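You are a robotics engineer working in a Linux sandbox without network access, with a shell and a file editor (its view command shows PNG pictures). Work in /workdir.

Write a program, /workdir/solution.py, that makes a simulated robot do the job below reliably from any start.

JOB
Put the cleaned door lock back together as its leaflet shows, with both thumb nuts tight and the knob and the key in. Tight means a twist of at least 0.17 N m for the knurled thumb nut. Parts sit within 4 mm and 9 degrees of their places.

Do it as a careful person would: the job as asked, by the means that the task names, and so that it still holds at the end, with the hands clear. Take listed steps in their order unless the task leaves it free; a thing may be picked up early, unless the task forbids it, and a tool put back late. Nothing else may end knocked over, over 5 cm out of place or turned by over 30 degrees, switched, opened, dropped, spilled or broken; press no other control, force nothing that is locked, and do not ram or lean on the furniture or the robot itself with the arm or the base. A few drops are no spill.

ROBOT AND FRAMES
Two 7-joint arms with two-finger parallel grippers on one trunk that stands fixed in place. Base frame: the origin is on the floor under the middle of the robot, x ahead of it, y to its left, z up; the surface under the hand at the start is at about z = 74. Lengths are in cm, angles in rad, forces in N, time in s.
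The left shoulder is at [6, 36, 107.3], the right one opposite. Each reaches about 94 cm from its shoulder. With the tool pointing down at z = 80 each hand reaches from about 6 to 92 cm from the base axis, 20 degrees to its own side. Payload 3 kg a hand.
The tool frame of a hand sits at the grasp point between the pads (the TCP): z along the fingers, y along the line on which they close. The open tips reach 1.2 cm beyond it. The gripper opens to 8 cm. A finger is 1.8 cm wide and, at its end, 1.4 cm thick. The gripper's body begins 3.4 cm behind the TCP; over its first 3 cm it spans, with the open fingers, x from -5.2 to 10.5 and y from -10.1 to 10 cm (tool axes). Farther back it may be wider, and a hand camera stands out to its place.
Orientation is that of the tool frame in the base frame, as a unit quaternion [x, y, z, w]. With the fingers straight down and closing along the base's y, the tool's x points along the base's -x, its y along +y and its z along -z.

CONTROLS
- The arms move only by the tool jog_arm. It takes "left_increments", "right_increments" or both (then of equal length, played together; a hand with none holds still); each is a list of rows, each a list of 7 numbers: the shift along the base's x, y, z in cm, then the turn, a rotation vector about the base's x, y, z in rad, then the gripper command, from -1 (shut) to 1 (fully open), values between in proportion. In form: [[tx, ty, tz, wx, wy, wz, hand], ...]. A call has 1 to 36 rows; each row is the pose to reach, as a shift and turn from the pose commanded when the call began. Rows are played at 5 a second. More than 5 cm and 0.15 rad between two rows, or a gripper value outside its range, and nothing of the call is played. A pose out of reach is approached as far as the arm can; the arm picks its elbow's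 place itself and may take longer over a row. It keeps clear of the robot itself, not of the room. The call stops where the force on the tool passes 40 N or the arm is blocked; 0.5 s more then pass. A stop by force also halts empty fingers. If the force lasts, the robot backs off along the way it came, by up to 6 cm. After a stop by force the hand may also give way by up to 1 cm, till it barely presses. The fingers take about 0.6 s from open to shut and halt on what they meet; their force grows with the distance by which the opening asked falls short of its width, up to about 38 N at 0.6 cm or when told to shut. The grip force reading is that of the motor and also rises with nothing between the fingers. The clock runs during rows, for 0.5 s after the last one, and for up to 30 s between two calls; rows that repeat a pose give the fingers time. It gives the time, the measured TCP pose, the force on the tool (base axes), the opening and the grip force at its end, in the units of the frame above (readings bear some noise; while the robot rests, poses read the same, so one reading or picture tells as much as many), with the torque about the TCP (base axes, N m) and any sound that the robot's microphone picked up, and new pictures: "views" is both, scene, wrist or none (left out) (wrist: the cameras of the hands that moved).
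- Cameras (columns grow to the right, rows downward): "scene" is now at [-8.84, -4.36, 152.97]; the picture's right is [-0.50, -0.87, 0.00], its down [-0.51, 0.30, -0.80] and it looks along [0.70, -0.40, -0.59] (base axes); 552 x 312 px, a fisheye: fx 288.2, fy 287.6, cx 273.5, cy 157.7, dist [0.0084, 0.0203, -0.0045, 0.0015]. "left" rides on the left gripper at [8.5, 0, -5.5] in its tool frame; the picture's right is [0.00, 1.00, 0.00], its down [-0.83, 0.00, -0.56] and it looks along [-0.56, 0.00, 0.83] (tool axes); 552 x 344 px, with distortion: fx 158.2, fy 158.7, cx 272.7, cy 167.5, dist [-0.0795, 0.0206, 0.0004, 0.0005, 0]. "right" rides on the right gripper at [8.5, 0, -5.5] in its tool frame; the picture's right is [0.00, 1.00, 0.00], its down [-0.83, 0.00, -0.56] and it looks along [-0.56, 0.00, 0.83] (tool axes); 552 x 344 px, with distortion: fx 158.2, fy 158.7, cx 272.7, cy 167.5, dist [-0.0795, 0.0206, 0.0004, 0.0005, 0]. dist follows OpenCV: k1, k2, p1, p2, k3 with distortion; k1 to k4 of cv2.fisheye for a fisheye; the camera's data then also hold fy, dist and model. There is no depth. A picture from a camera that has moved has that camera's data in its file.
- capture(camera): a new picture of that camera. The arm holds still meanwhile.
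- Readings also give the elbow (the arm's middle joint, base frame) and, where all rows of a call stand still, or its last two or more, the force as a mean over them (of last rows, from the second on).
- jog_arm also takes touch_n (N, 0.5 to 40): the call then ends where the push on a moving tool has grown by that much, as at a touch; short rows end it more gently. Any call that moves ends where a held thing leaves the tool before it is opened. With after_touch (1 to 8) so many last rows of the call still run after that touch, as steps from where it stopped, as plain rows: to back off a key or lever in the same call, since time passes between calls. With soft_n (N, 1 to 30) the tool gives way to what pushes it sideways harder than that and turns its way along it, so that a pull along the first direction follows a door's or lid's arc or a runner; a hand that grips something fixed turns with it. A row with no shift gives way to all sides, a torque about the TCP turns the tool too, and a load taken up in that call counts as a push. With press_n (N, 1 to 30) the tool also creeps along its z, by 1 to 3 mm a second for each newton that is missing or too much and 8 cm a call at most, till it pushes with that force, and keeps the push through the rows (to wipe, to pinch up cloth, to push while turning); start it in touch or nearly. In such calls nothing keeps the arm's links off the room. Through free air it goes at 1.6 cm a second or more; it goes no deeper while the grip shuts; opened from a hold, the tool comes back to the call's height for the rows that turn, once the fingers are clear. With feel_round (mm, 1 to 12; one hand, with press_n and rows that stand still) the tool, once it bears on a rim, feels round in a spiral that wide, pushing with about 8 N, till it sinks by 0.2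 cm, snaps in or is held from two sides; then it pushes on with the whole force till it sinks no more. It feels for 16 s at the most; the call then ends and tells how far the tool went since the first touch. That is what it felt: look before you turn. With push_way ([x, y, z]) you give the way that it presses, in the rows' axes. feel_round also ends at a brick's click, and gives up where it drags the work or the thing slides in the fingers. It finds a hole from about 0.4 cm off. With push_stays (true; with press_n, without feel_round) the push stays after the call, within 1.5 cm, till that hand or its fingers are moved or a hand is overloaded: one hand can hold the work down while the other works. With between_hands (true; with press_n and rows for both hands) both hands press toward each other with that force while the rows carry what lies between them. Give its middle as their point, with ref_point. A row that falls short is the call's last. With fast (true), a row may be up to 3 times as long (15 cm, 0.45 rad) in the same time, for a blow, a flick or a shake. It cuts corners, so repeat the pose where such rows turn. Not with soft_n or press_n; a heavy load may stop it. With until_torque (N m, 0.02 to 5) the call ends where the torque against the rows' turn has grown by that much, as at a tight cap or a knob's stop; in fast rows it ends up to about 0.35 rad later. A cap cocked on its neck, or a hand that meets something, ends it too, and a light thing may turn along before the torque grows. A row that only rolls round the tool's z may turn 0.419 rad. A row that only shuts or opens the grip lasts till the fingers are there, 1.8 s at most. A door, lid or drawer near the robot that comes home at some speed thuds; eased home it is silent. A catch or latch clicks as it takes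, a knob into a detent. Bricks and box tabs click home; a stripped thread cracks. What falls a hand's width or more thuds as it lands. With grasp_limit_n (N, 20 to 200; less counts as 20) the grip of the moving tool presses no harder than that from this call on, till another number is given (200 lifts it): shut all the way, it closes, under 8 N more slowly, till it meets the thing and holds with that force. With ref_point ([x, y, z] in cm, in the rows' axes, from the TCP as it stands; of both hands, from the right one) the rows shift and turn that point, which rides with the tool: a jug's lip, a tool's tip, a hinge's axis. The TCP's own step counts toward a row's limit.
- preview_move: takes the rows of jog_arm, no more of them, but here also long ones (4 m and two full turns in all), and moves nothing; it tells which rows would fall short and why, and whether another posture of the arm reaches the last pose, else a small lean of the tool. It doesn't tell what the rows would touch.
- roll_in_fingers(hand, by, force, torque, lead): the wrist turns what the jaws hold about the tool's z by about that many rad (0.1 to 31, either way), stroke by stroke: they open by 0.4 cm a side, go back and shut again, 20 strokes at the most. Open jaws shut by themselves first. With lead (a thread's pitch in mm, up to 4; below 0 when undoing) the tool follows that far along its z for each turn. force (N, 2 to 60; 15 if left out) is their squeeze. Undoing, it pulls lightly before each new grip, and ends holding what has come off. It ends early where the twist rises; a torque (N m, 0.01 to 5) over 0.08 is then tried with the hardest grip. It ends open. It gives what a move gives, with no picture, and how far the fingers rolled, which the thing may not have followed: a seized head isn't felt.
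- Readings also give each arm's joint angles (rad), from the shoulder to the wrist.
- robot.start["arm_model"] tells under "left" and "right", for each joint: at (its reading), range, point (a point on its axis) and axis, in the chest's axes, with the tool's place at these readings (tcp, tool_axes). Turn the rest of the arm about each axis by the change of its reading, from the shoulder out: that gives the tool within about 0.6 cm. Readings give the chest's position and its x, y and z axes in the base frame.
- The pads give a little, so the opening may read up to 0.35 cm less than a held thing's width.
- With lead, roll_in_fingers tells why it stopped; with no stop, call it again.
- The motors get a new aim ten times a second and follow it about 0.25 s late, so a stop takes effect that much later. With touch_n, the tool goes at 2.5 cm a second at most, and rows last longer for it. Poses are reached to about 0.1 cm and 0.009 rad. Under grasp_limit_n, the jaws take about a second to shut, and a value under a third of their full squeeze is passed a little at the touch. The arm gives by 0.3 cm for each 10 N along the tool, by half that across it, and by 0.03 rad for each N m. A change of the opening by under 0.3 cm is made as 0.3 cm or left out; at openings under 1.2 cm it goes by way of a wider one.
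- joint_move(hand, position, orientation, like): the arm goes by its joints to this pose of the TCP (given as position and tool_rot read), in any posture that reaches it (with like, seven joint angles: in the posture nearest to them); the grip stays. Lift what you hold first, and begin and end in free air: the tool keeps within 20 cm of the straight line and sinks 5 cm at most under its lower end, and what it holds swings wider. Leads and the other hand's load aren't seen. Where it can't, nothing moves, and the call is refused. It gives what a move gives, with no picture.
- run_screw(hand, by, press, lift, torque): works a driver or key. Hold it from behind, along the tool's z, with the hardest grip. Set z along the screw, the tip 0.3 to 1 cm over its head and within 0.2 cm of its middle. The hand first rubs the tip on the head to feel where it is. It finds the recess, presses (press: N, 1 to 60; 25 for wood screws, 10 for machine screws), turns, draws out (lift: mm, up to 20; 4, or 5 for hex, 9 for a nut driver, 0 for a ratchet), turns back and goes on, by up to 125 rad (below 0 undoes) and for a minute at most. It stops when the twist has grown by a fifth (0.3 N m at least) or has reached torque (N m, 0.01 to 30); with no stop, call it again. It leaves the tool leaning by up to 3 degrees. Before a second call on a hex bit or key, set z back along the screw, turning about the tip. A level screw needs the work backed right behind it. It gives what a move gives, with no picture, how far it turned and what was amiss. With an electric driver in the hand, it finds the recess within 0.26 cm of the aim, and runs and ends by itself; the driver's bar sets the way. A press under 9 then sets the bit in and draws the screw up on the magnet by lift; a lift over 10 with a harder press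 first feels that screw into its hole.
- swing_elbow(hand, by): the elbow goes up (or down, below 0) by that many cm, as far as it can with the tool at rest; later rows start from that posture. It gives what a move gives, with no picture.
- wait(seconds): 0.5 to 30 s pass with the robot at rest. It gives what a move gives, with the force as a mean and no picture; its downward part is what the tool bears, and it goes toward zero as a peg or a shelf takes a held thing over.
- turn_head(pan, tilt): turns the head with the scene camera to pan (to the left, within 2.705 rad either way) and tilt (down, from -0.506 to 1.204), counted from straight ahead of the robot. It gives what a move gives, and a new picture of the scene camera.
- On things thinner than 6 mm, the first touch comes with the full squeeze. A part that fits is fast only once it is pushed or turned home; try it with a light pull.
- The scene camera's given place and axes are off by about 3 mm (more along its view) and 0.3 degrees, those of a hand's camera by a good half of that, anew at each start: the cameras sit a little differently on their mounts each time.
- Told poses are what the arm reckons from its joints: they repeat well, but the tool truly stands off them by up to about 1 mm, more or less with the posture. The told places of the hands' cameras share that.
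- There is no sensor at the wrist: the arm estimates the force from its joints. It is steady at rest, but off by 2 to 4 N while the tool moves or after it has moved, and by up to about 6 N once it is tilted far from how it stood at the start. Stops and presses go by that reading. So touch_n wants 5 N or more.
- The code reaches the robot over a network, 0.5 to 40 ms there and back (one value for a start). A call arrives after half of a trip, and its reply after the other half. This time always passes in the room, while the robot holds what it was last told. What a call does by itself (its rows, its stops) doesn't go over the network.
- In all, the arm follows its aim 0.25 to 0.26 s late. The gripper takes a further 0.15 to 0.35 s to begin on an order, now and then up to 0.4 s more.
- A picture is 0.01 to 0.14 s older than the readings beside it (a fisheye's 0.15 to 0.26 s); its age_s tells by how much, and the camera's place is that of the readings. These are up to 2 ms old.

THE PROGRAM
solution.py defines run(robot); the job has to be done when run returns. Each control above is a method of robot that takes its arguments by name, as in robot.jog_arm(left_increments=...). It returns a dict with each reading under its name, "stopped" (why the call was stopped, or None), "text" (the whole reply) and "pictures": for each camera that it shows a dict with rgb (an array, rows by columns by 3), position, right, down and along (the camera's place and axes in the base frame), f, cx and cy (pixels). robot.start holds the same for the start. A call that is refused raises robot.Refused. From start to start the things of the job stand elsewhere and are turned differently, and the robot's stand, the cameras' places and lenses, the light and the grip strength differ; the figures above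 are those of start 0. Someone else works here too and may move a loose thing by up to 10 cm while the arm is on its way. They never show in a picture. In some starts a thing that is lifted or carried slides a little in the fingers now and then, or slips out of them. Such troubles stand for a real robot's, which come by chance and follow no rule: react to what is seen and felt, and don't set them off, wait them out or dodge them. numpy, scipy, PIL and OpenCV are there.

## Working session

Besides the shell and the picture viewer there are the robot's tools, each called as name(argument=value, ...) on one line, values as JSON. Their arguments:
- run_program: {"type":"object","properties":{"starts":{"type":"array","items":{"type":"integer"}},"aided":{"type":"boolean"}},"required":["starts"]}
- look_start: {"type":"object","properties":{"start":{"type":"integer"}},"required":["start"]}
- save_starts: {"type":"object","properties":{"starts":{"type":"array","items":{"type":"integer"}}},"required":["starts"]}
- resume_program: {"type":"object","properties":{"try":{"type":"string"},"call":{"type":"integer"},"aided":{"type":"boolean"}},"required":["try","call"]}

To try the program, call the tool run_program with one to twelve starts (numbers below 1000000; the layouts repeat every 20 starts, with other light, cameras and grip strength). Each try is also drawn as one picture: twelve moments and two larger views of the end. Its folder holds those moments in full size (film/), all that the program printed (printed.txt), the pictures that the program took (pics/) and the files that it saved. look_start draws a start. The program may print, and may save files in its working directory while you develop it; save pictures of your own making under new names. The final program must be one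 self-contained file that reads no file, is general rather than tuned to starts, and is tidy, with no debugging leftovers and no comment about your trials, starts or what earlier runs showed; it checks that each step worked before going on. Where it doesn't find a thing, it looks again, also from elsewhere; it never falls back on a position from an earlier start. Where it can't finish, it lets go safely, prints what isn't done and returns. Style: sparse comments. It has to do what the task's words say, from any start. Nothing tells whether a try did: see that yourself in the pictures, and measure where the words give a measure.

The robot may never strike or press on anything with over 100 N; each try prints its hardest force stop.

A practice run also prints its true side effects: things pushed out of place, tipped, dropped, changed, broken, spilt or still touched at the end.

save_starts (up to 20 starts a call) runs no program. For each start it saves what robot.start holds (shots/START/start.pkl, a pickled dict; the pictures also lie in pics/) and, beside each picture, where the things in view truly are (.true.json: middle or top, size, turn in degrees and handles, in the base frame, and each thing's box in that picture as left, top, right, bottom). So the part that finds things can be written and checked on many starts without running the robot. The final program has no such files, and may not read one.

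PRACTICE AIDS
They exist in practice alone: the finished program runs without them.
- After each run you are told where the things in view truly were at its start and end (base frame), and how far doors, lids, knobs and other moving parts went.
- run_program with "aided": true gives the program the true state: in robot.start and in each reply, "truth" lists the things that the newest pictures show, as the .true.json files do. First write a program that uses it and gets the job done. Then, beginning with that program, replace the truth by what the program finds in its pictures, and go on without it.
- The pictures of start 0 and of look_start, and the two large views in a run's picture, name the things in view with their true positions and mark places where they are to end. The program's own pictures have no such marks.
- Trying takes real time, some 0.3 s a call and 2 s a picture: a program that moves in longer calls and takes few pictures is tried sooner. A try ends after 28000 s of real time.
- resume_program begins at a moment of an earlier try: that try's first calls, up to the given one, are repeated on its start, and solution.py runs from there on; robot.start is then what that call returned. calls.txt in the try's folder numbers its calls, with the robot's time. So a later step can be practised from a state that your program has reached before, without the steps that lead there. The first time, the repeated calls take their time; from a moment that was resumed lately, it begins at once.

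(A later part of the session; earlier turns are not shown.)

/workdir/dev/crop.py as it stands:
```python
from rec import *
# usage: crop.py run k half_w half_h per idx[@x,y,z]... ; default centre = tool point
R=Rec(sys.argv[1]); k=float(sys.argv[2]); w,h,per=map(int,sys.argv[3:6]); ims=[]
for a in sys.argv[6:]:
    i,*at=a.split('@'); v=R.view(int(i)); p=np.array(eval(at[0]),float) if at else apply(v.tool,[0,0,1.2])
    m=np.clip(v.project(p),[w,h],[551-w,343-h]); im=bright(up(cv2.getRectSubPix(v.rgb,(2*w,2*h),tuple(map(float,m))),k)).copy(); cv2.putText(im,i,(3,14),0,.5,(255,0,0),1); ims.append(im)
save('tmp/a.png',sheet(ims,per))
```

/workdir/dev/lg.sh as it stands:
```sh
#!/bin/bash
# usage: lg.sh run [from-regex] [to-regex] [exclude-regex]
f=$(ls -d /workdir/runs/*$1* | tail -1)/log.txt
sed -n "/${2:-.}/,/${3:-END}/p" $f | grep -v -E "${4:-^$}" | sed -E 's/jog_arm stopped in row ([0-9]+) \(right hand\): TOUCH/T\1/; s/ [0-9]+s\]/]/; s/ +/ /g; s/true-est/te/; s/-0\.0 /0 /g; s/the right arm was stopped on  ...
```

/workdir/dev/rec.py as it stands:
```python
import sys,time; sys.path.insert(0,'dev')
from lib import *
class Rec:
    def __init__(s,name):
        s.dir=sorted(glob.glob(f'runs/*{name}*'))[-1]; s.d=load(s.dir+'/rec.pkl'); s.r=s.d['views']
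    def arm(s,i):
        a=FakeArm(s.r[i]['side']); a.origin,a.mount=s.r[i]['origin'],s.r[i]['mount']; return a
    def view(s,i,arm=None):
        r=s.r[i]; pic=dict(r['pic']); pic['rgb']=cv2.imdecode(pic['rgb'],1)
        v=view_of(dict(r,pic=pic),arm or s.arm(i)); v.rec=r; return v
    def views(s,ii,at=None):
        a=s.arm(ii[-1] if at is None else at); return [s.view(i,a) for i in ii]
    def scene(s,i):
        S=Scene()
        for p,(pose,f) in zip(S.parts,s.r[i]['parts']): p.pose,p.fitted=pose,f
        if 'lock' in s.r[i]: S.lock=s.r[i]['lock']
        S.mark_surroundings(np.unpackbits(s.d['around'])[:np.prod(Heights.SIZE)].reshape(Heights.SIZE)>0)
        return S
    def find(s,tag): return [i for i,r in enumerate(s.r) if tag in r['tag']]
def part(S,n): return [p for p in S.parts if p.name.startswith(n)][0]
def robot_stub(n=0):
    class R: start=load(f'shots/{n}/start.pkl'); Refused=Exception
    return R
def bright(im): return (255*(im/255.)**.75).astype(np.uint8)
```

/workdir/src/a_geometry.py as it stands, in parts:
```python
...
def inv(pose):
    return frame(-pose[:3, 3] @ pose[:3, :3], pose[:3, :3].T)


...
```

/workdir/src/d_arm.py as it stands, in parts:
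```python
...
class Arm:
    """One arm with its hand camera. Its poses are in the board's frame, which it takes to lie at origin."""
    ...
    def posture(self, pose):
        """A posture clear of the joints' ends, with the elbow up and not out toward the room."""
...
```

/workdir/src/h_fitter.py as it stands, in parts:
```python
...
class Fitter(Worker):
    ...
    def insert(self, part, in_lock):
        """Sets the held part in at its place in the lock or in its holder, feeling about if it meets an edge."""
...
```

View /workdir/tmp/a.png

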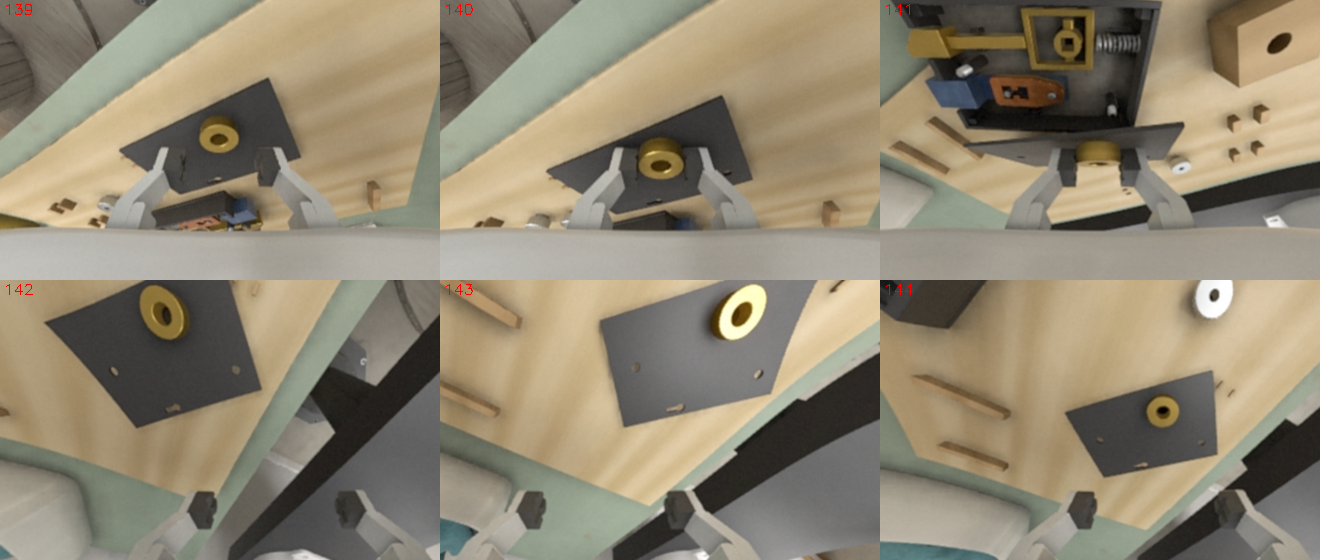

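```bash
cd /workdir && python - <<'E'
import sys; sys.path.insert(0,'dev')
from rec import *
np.set_printoptions(precision=2)
R=Rec('013_start32'); A=Arm(robot_stub(),'right'); print(A.limits.T)
for i in list(range(95,114))+[130,150]:
    r=R.r[i]; A.origin=r['origin']; P=inv(A.origin)@r['pose']; print(i,r['n'],P[:3,3].round(0),r['joints'],A.posture(P))
for n in ('013_start32','013_start29','013_start22'):
    J=np.array([r['joints'] for r in Rec(n).r]); print(J.min(0),J.max(0))
E
W=150 dev/lg.sh 013_start22 . END "lift|others|recover|next_move|grip |check_hold|! T" | awk -F'[][]' '$2<330' | grep -v "inspect.*lever"| head -50
```

```text
[[-2.86 -1.73 -2.86  0.1  -2.86 -0.58 -3.65]
 [ 2.86  1.73  2.86  3.04  2.86  3.12  2.08]]
95 346 [-0.  0.  9.] [ 0.77  0.32 -0.14  2.34  0.1   0.49  0.02] [0.61 0.31 0.   2.34 0.01 0.49 0.08]
96 349 [29. -7.  9.] [ 0.38 -0.04 -0.36  2.89 -0.04  0.28 -0.46] [ 0.03 -0.04  0.    2.89  0.    0.28 -0.49]
97 351 [ 14. -16.   9.] [ 0.58 -0.13 -0.06  3.02 -0.02  0.26  0.02] [ 0.53 -0.13  0.    3.02  0.01  0.26  0.  ]
98 353 [ 15. -14.   9.] [ 0.75 -0.1  -0.29  2.97 -0.11  0.27 -1.53] [ 0.49 -0.1   0.    2.97  0.    0.27 -1.6 ]
99 357 [21. -7.  9.] [-1.16 -0.86  1.67  2.74  1.32  0.89 -0.1 ] [ 0.24 -0.01  0.    2.86 -0.01  0.3   0.78]
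100 361 [ 33. -11.   9.] [-1.36 -0.62  1.57  2.88  1.22  0.67 -0.92] [-0.11 -0.11  0.    2.99 -0.01  0.26 -0.1 ]
101 365 [ 22. -13.   9.] [-0.91 -0.72  1.54  2.93  1.31  0.76 -0.59] [-0.46 -0.21  0.9   3.02  0.59  0.3  -0.13]
102 369 [ 24. -18.   4.] [-0.97 -0.74  2.07  2.99  2.12  0.43 -3.65] [ 0.06  0.11  0.    2.91 -2.3   0.18 -0.35]
103 373 [ 25. -18.   2.] [-0.92 -0.99  2.15  2.97  2.18  0.65 -3.54] [ 0.09  0.22  0.    2.84 -2.43  0.21 -0.19]
104 384 [10. -4.  9.] [-1.21 -0.73  1.83  2.52  1.14  0.79 -0.81] [ 0.48  0.14  0.    2.62  0.    0.38 -0.04]
105 387 [ -5. -12.   9.] [-0.89 -0.81  1.85  2.44  1.18  0.86 -0.45] [0.86 0.19 0.   2.55 0.01 0.4  0.33]
106 389 [  6. -14.   9.] [-0.77 -0.66  1.7   2.73  1.2   0.72 -0.63] [0.7  0.01 0.   2.83 0.   0.29 0.18]
107 398 [13. -6.  9.] [-1.31 -0.37  1.89  2.67  0.82  0.49  1.42] [ 1.39  0.14 -0.9   2.72  0.33  0.36  1.76]
108 402 [  6. -22.   9.] [ 0.54 -0.12  0.39  3.    0.18  0.25 -3.44] [ 0.87 -0.11  0.    3.   -0.    0.25 -3.32]
109 406 [ 17. -12.   9.] [-0.42 -0.12  0.93  2.94  0.37  0.29  0.67] [ 0.41 -0.08  0.    2.96  0.02  0.27  0.92]
110 409 [  6. -14.   4.] [-0.02  0.28  0.54  2.75 -0.77  0.21 -0.2 ] [ 0.7   0.22  0.    2.8  -0.02  0.13 -0.74]
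111 413 [  6. -14.   1.] [ 0.1   0.36  0.39  2.7  -0.92  0.17 -0.07] [ 0.69  0.31  0.    2.77 -0.03  0.06 -0.74]
112 418 [-5.  1.  7.] [-0.28  0.73  0.94  2.15 -0.93  0.74 -2.39] [ 0.68  0.44  0.    2.21  0.    0.49 -2.99]
113 420 [-5.  1.  5.] [-0.24  0.77  0.89  2.13 -0.97  0.71 -2.36] [ 0.68  0.49  0.    2.2   0.    0.45 -2.99]
130 501 [-3.  5.  9.] [ 1.55  0.73 -0.96  2.09  0.87  0.8   0.05] [0.61 0.43 0.   2.15 0.   0.57 0.61]
150 580 [ 9. 11.  9.] [ 1.48  0.92 -1.15  2.08  1.1   0.95  1.26] [ 0.68  0.44 -0.3   2.17  0.23  0.57  1.78]
[-1.36 -0.99 -1.35  0.87 -0.97  0.02 -3.65] [2.08 1.04 2.15 3.03 2.18 1.38 2.05]
[-1.38 -1.07 -0.82  0.85 -1.15  0.04 -3.54] [1.31 1.05 2.16 2.96 2.05 1.4  2.08]
[-0.05 -0.44 -1.69  0.88 -0.94  0.03 -3.64] [2.15 1.03 0.7  3.02 1.18 1.38 2.04]
[25] ! T11
[25] calibrate right origin [47.87 -6.52 74.89] yaw -89.9 tilt 0.0 mount [.15 -.06 .20](0 0 0) (7s)
[44] survey dea:1.03@-21,-5 bra:1.31@15,-6 cop:1.25@15,-12 lat:1.13@-3,-13 fol:1.00@11,-18 spr:0.83@23,-17 cov:1.19@-18,7 fir:1.04@22,11 sec:0.86@-11,
[55] inspect v16 dead bolt 1.14 [-21.27 -5.43 -0. ] yaw -93.4 tilt 0.0 te [-0.06 0.18 0.04] yaw -93 tilt 0 
[61] inspect v19 knob 0.96 [-3.74 8.81 0. ] yaw -92.3 tilt 0.0 te [-0.06 0.12 -0.03] yaw -90 tilt 0 
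[73] ! jog_arm stopped in row 12 (right hand): the held thing left the tool
[73] insert TROUBLE WAY: stopped in row 12 (right hand): the held thing left the tool; the commanded pose is now the measured one
[76] seen_held v24 0.16 slid [-.04 -.01 0](0 0 0) 0.06 
[76] insert TROUBLE the knob has slid in the fingers
[84] inspect v25 dead bolt 1.10 [-21.33 -5.45 0. ] yaw -93.3 tilt 0.0 te [-0. 0.2 0.04] yaw -93 tilt 0 
[96] seen_held v30 0.42 slid [.19 -.04 0](0 1 0) 0.22 
[98] seen_held v31 0.30 slid [.20 -.04 0](0 1 0) 0.22 
[98] insert TROUBLE the dead bolt has slid in the fingers
[103] step down to 0.12 F [.60 -1.40 .30] 
[112] inspect v32 dead bolt 1.11 [-11.98 -11.13 0. ] yaw 150.1 tilt 0.0 te [0.02 0.09 0.04] yaw 150 tilt 0 
[124] seen_held v37 0.31 slid [-.08 -.03 0](0 -1 0) 0.10 
[126] seen_held v38 0.26 slid [-.14 -.03 0](0 -1 0) 0.16 
[126] insert TROUBLE the dead bolt has slid in the fingers
[132] step down to 0.04 F [1.40 .50 -1.90] 
[141] inspect v39 dead bolt 1.11 [-11.93 -11.11 0. ] yaw 59.5 tilt 0.0 te [-0. 0.17 0.04] yaw 60 tilt 0 
[154] seen_held v44 0.43 slid [-.11 0 0](0 1 0) 0.13 
[156] seen_held v45 0.41 slid [-.08 -.01 0](0 1 0) 0.16 
[161] ! T8
[161] step down to 2.09 F [1.70 -1.40 .60] 
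[163] seen_held v46 0.40 slid [-.04 -.01 0](0 2 0) 0.15 
[169] step down to 0.11 F [.90 -.40 .50] 
[169] insert dead bolt short -0.01 
[180] verify v47 dead bolt OK 0.71 [-.04 -.01 .01](1 0 0) lock 0.57 [0 -.02 0](0 0 0) te [0.01 0.16 0.02] yaw 0 tilt 0
[187] GONE knob te [-5.74 2.08 -0.03] yaw 120 tilt 0
[207] survey bra:1.03@15,-6 cop:1.19@15,-12 lat:1.09@-3,-13 fol:1.05@11,-18 spr:0.84@23,-17 cov:1.19@-18,7 fir:1.03@22,11 sec:1.04@-11,-3 key:0.86@23,
[220] seen_held v64 0.76 slid [.03 0 0](0 1 0) 0.03 
[222] seen_held v65 0.69 slid [.07 .01 0](0 0 0) 0.07 
[225] step down to 0.27 F [.70 1.10 6.10] 
[225] insert brass lever short 0.15 
[234] verify v66 brass lever OK 0.68 [.01 -.01 .02](-1 0 0) lock 0.55 [-.16 -.05 0](0 0 0) te [0.04 0.09 0.01] yaw 0 tilt 0
[252] seen_held v74 0.59 slid [-.08 -.01 0](0 -1 0) 0.09 
[254] seen_held v75 0.49 slid [-.10 -.01 0](0 -1 0) 0.11 
[259] step down to 0.21 F [0 -1.10 4.80] 
[259] insert copper lever short 0.09 
[268] verify v76 copper lever OK 0.71 [-.01 -.01 .02](0 0 1) lock 0.62 [-.12 -.08 0](0 0 0) te [0.02 0.21 0.04] yaw 0 tilt 0
[274] inspect v79 latch 1.02 [ -3.44 -13.24 0. ] yaw 66.8 tilt 0.0 te [0. 0.18 0.04] yaw 67 tilt 0 
[287] seen_held v84 0.34 slid [0 -.02 0](0 0 0) 0.07 
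[289] seen_held v85 0.43 slid [-.01 -.02 0](0 0 0) 0.06 
[295] ! T8
[295] step down to 0.32 F [.80 -.10 -1.10] 
[295] insert latch short 0.20 
[304] verify v86 latch OK 0.69 [.13 -.05 .05](0 0 0) lock 0.55 [-.10 -.10 0](0 0 0) te [-0.04 0.18 -0.02] yaw 0 tilt 0
[310] inspect v89 follower 0.90 [ 11.37 -17.96 -0. ] yaw -53.5 tilt 0.0 te [-0.02 0.16 0.02] yaw 126 tilt 0 
[321] seen_held v94 0.51 slid [-.12 0 0](0 2 0) 0.14 
[323] seen_held v95 0.64 slid [-.11 -.01 0](0 0 0) 0.12 
```

```bash
cd /workdir && python dev/crop.py 013_start32 1.5 150 120 3 52@-2,2,2 53@-2,2,2 55@-2,2,2 56@-2,2,2 57@-2,2,2 58@-2,2,2; W=150 dev/lg.sh 013_start22 . END "lift|others|recover|grip |check_hold|! T|seen_held" | awk -F'[][]' '$2>330' | head -62
```

```text
[337] verify v96 follower OK 0.55 [-.03 0 -.05](0 0 -1) lock 0.54 [-.14 -.07 0](0 0 0) te [-0.05 0.1 0.07] yaw 178 tilt 0
[343] inspect v99 spring 0.90 [ 22.96 -16.72 -0.11] yaw -86.5 tilt 1.1 te [-0.01 0.11 0.12] yaw -86 tilt 0 
[343] next_move right knob cost 0.0 open 6.2 lean 0 -> [14.8 3.2 0.3] yaw 0.0 tilt 0.0 
[350] inspect v102 knob 0.91 [9.11 5.19 0. ] yaw 119.6 tilt 0.0 te [-0.02 0.12 -0.03] yaw 120 tilt 0 
[350] next_move right knob cost 0.0 open 6.2 lean 0 -> [14.8 3.2 0.3] yaw 0.0 tilt 0.0 
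[368] step down to 0.15 F [.80 -.60 3.60] 
[368] insert knob short 0.03 
[370] next_move right spring cost 2.3 open 4.8 lean 5 -> [ 6. -14. 0.01] yaw 150.0 tilt 0.0 
[382] inspect v109 spring 0.83 [ 22.94 -16.78 -0. ] yaw -86.3 tilt 0.0 te [0. 0.16 0.01] yaw -86 tilt 0 
[382] next_move right spring cost 2.8 open 4.8 lean 16 -> [ 6. -14. 0.01] yaw -120.0 tilt 0.0 
[395] step down to 0.01 F [1.80 -.50 -.60] 
[404] inspect v114 spring 0.87 [ 6.01 -14.05 -0.09] yaw -119.2 tilt 0.5 te [-0.06 0.07 0.1 ] yaw -120 tilt 0 
[404] next_move right spring cost 0.0 open 3.0 lean 1 -> lock 
[423] ! T14
[423] step down to 0.48 F [1.30 1.90 10] 
[430] ! T10
[430] step down to 0.89 F [.70 .80 .20] 
[437] ! T15
[437] step down to 0.47 F [10 -.60 .70] 
[444] ! T11
[444] step down to 0.77 F [1.40 -.70 -.40] 
[450] ! T14
[450] step down to 0.63 F [.70 -1.50 -10] 
[455] ! T13
[455] step down to 0.64 F [.50 -.10 1.20] 
[462] ! T10
[462] step down to 0.58 F [1.40 -.30 .80] 
[463] insert TROUBLE the spring doesn't go in
[467] ! T13
[467] step down to -0.01 F [2.40 -.90 .10] 
[476] inspect v127 spring 0.77 [ 5.94 -11.26 -0. ] yaw 58.7 tilt 0.0 te [-0.08 0.17 0.01] yaw 59 tilt 0 
[476] next_move right spring cost 0.0 open 3.0 lean 0 -> lock 
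[495] ! T16
[495] step down to 0.43 F [2.10 -10 -.40] 
[502] ! T15
[502] step down to 0.42 F [1.90 -2.40 1.80] 
[509] ! T15
[509] step down to 0.41 F [2.10 .70 -.20] 
[509] insert spring short 0.29 
[519] verify v136 spring OK 0.54 [.15 .01 -.17](-2 -2 -2) lock 0.36 [.64 .01 0](0 0 -2) te [0.1 0.08 0.18] yaw -2 tilt 0
[527] inspect v139 cover 1.20 [-18.04 6.54 1. ] yaw 0 tilt 0.0 te [0.03 0.13 0.01] yaw 0 tilt 0 
[527] next_move right cover cost 0.0 open 4.6 lean 0 -> lock 
[541] insert TROUBLE the cover has slid in the fingers
[545] ! T12
[545] step down to 0.29 F [.80 .80 -2.70] 
[554] inspect v145 cover 0.96 [ -0.04 -11.2 0.16] yaw 179.9 tilt 2.4 te [-0. 0.1 0.05] yaw -180 tilt 3 
[554] next_move right cover cost 0.1 open 4.6 lean 2 -> lock 
[574] ! T10
[574] step down to 0.99 F [.90 -.40 -2.20] 
[581] ! T10
[581] step down to 1.05 F [20 -1.90 -2.90] 
[586] ! T15
[586] step down to 0.59 F [1.80 -.40 -2.20] 
[588] insert TROUBLE the cover has slid in the fingers
[593] ! T11
[593] step down to 0.30 F [2.90 .80 -3.30] 
[602] inspect v155 cover 0.97 [ -0.17 -10.97 0.16] yaw -176.4 tilt 2.4 te [-0.07 0.07 0.05] yaw -176 tilt 3 
[602] next_move right cover cost 0.1 open 4.6 lean 2 -> lock 
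[622] ! T17
[622] step down to 0.27 F [2.50 .10 -3.50] 
[622] insert cover short 0.15 
[631] verify v162 cover OK 0.53 [-.04 -.05 .19](0 2 0) lock 0.51 [.79 .05 0](0 0 -2) te [0.02 0.13 0.02] yaw -2 tilt 1
```

View /workdir/tmp/a.png

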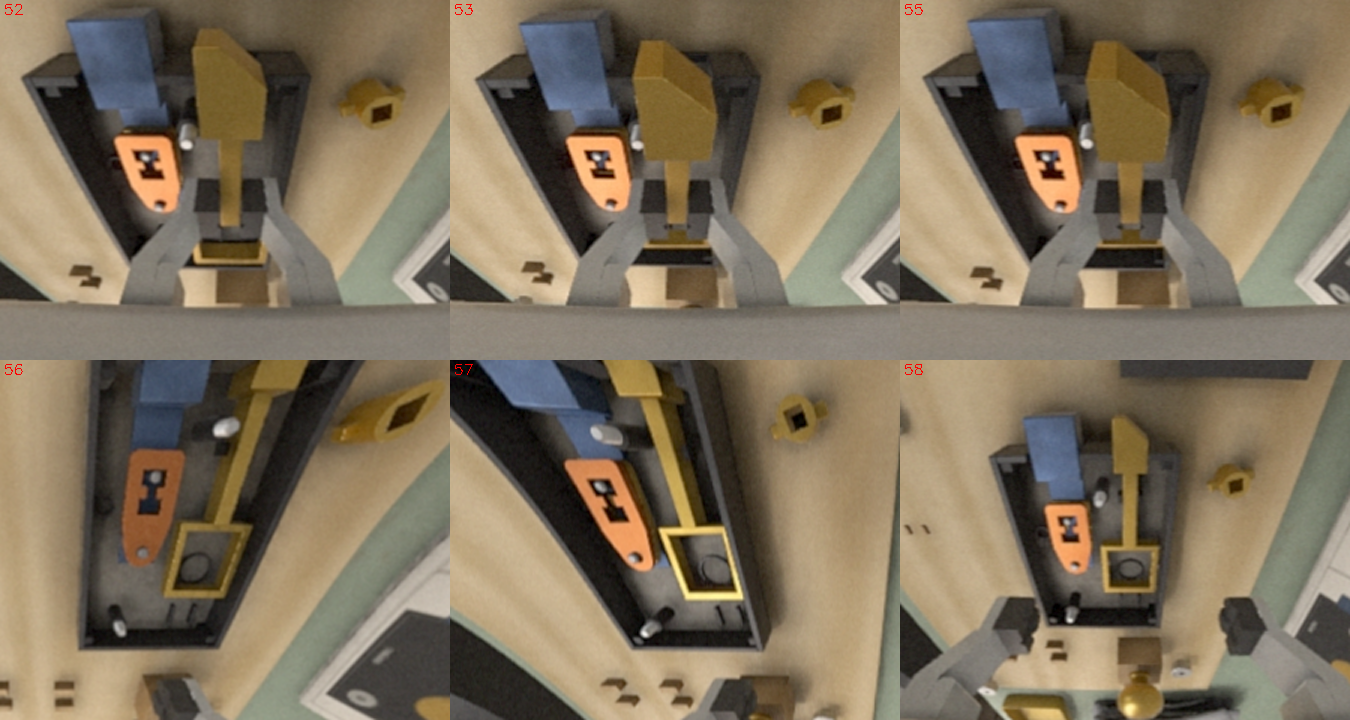

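```bash
cd /workdir; wc -l src/*.py dev/*.py dev/*.sh
```

```text
   286 src/a_geometry.py
    60 src/b_shapes.py
   209 src/c_vision.py
    54 src/c_w_search.py
   152 src/d_arm.py
   137 src/e_parts.py
   200 src/f_scene.py
   168 src/f_t_planner.py
   152 src/g_worker.py
   227 src/h_fitter.py
    43 dev/base.py
     6 dev/build.py
     7 dev/crop.py
    26 dev/data.py
    24 dev/hooks.py
    21 dev/lay.py
    29 dev/lib.py
    24 dev/m_case.py
     7 dev/m_case2.py
    23 dev/m_knob.py
    34 dev/m_parts.py
   107 dev/meas.py
    12 dev/mkscenes.py
    70 dev/p_collect.py
    53 dev/p_debug.py
    21 dev/p_hand.py
    14 dev/p_leaf.py
    31 dev/p_tour.py
    24 dev/rec.py
    10 dev/stat.py
     5 dev/sub.py
    19 dev/t10.py
     9 dev/t11.py
     8 dev/t2.py
     8 dev/t3.py
    24 dev/t4.py
    17 dev/t5.py
    19 dev/t6.py
    13 dev/t7.py
    10 dev/t8.py
    17 dev/t9.py
     6 dev/t_cal.py
    41 dev/t_col.py
    16 dev/t_fit.py
    11 dev/t_ik.py
    15 dev/tab.py
    23 dev/tplan.py
    20 dev/util.py
     6 dev/v1.py
    10 dev/v10.py
     4 dev/v2.py
     5 dev/v3.py
     7 dev/v4.py
     9 dev/v5.py
    10 dev/v6.py
    10 dev/v7.py
    25 dev/v8.py
     6 dev/v9.py
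    16 dev/why.py
     4 dev/lg.sh
  2624 total
```

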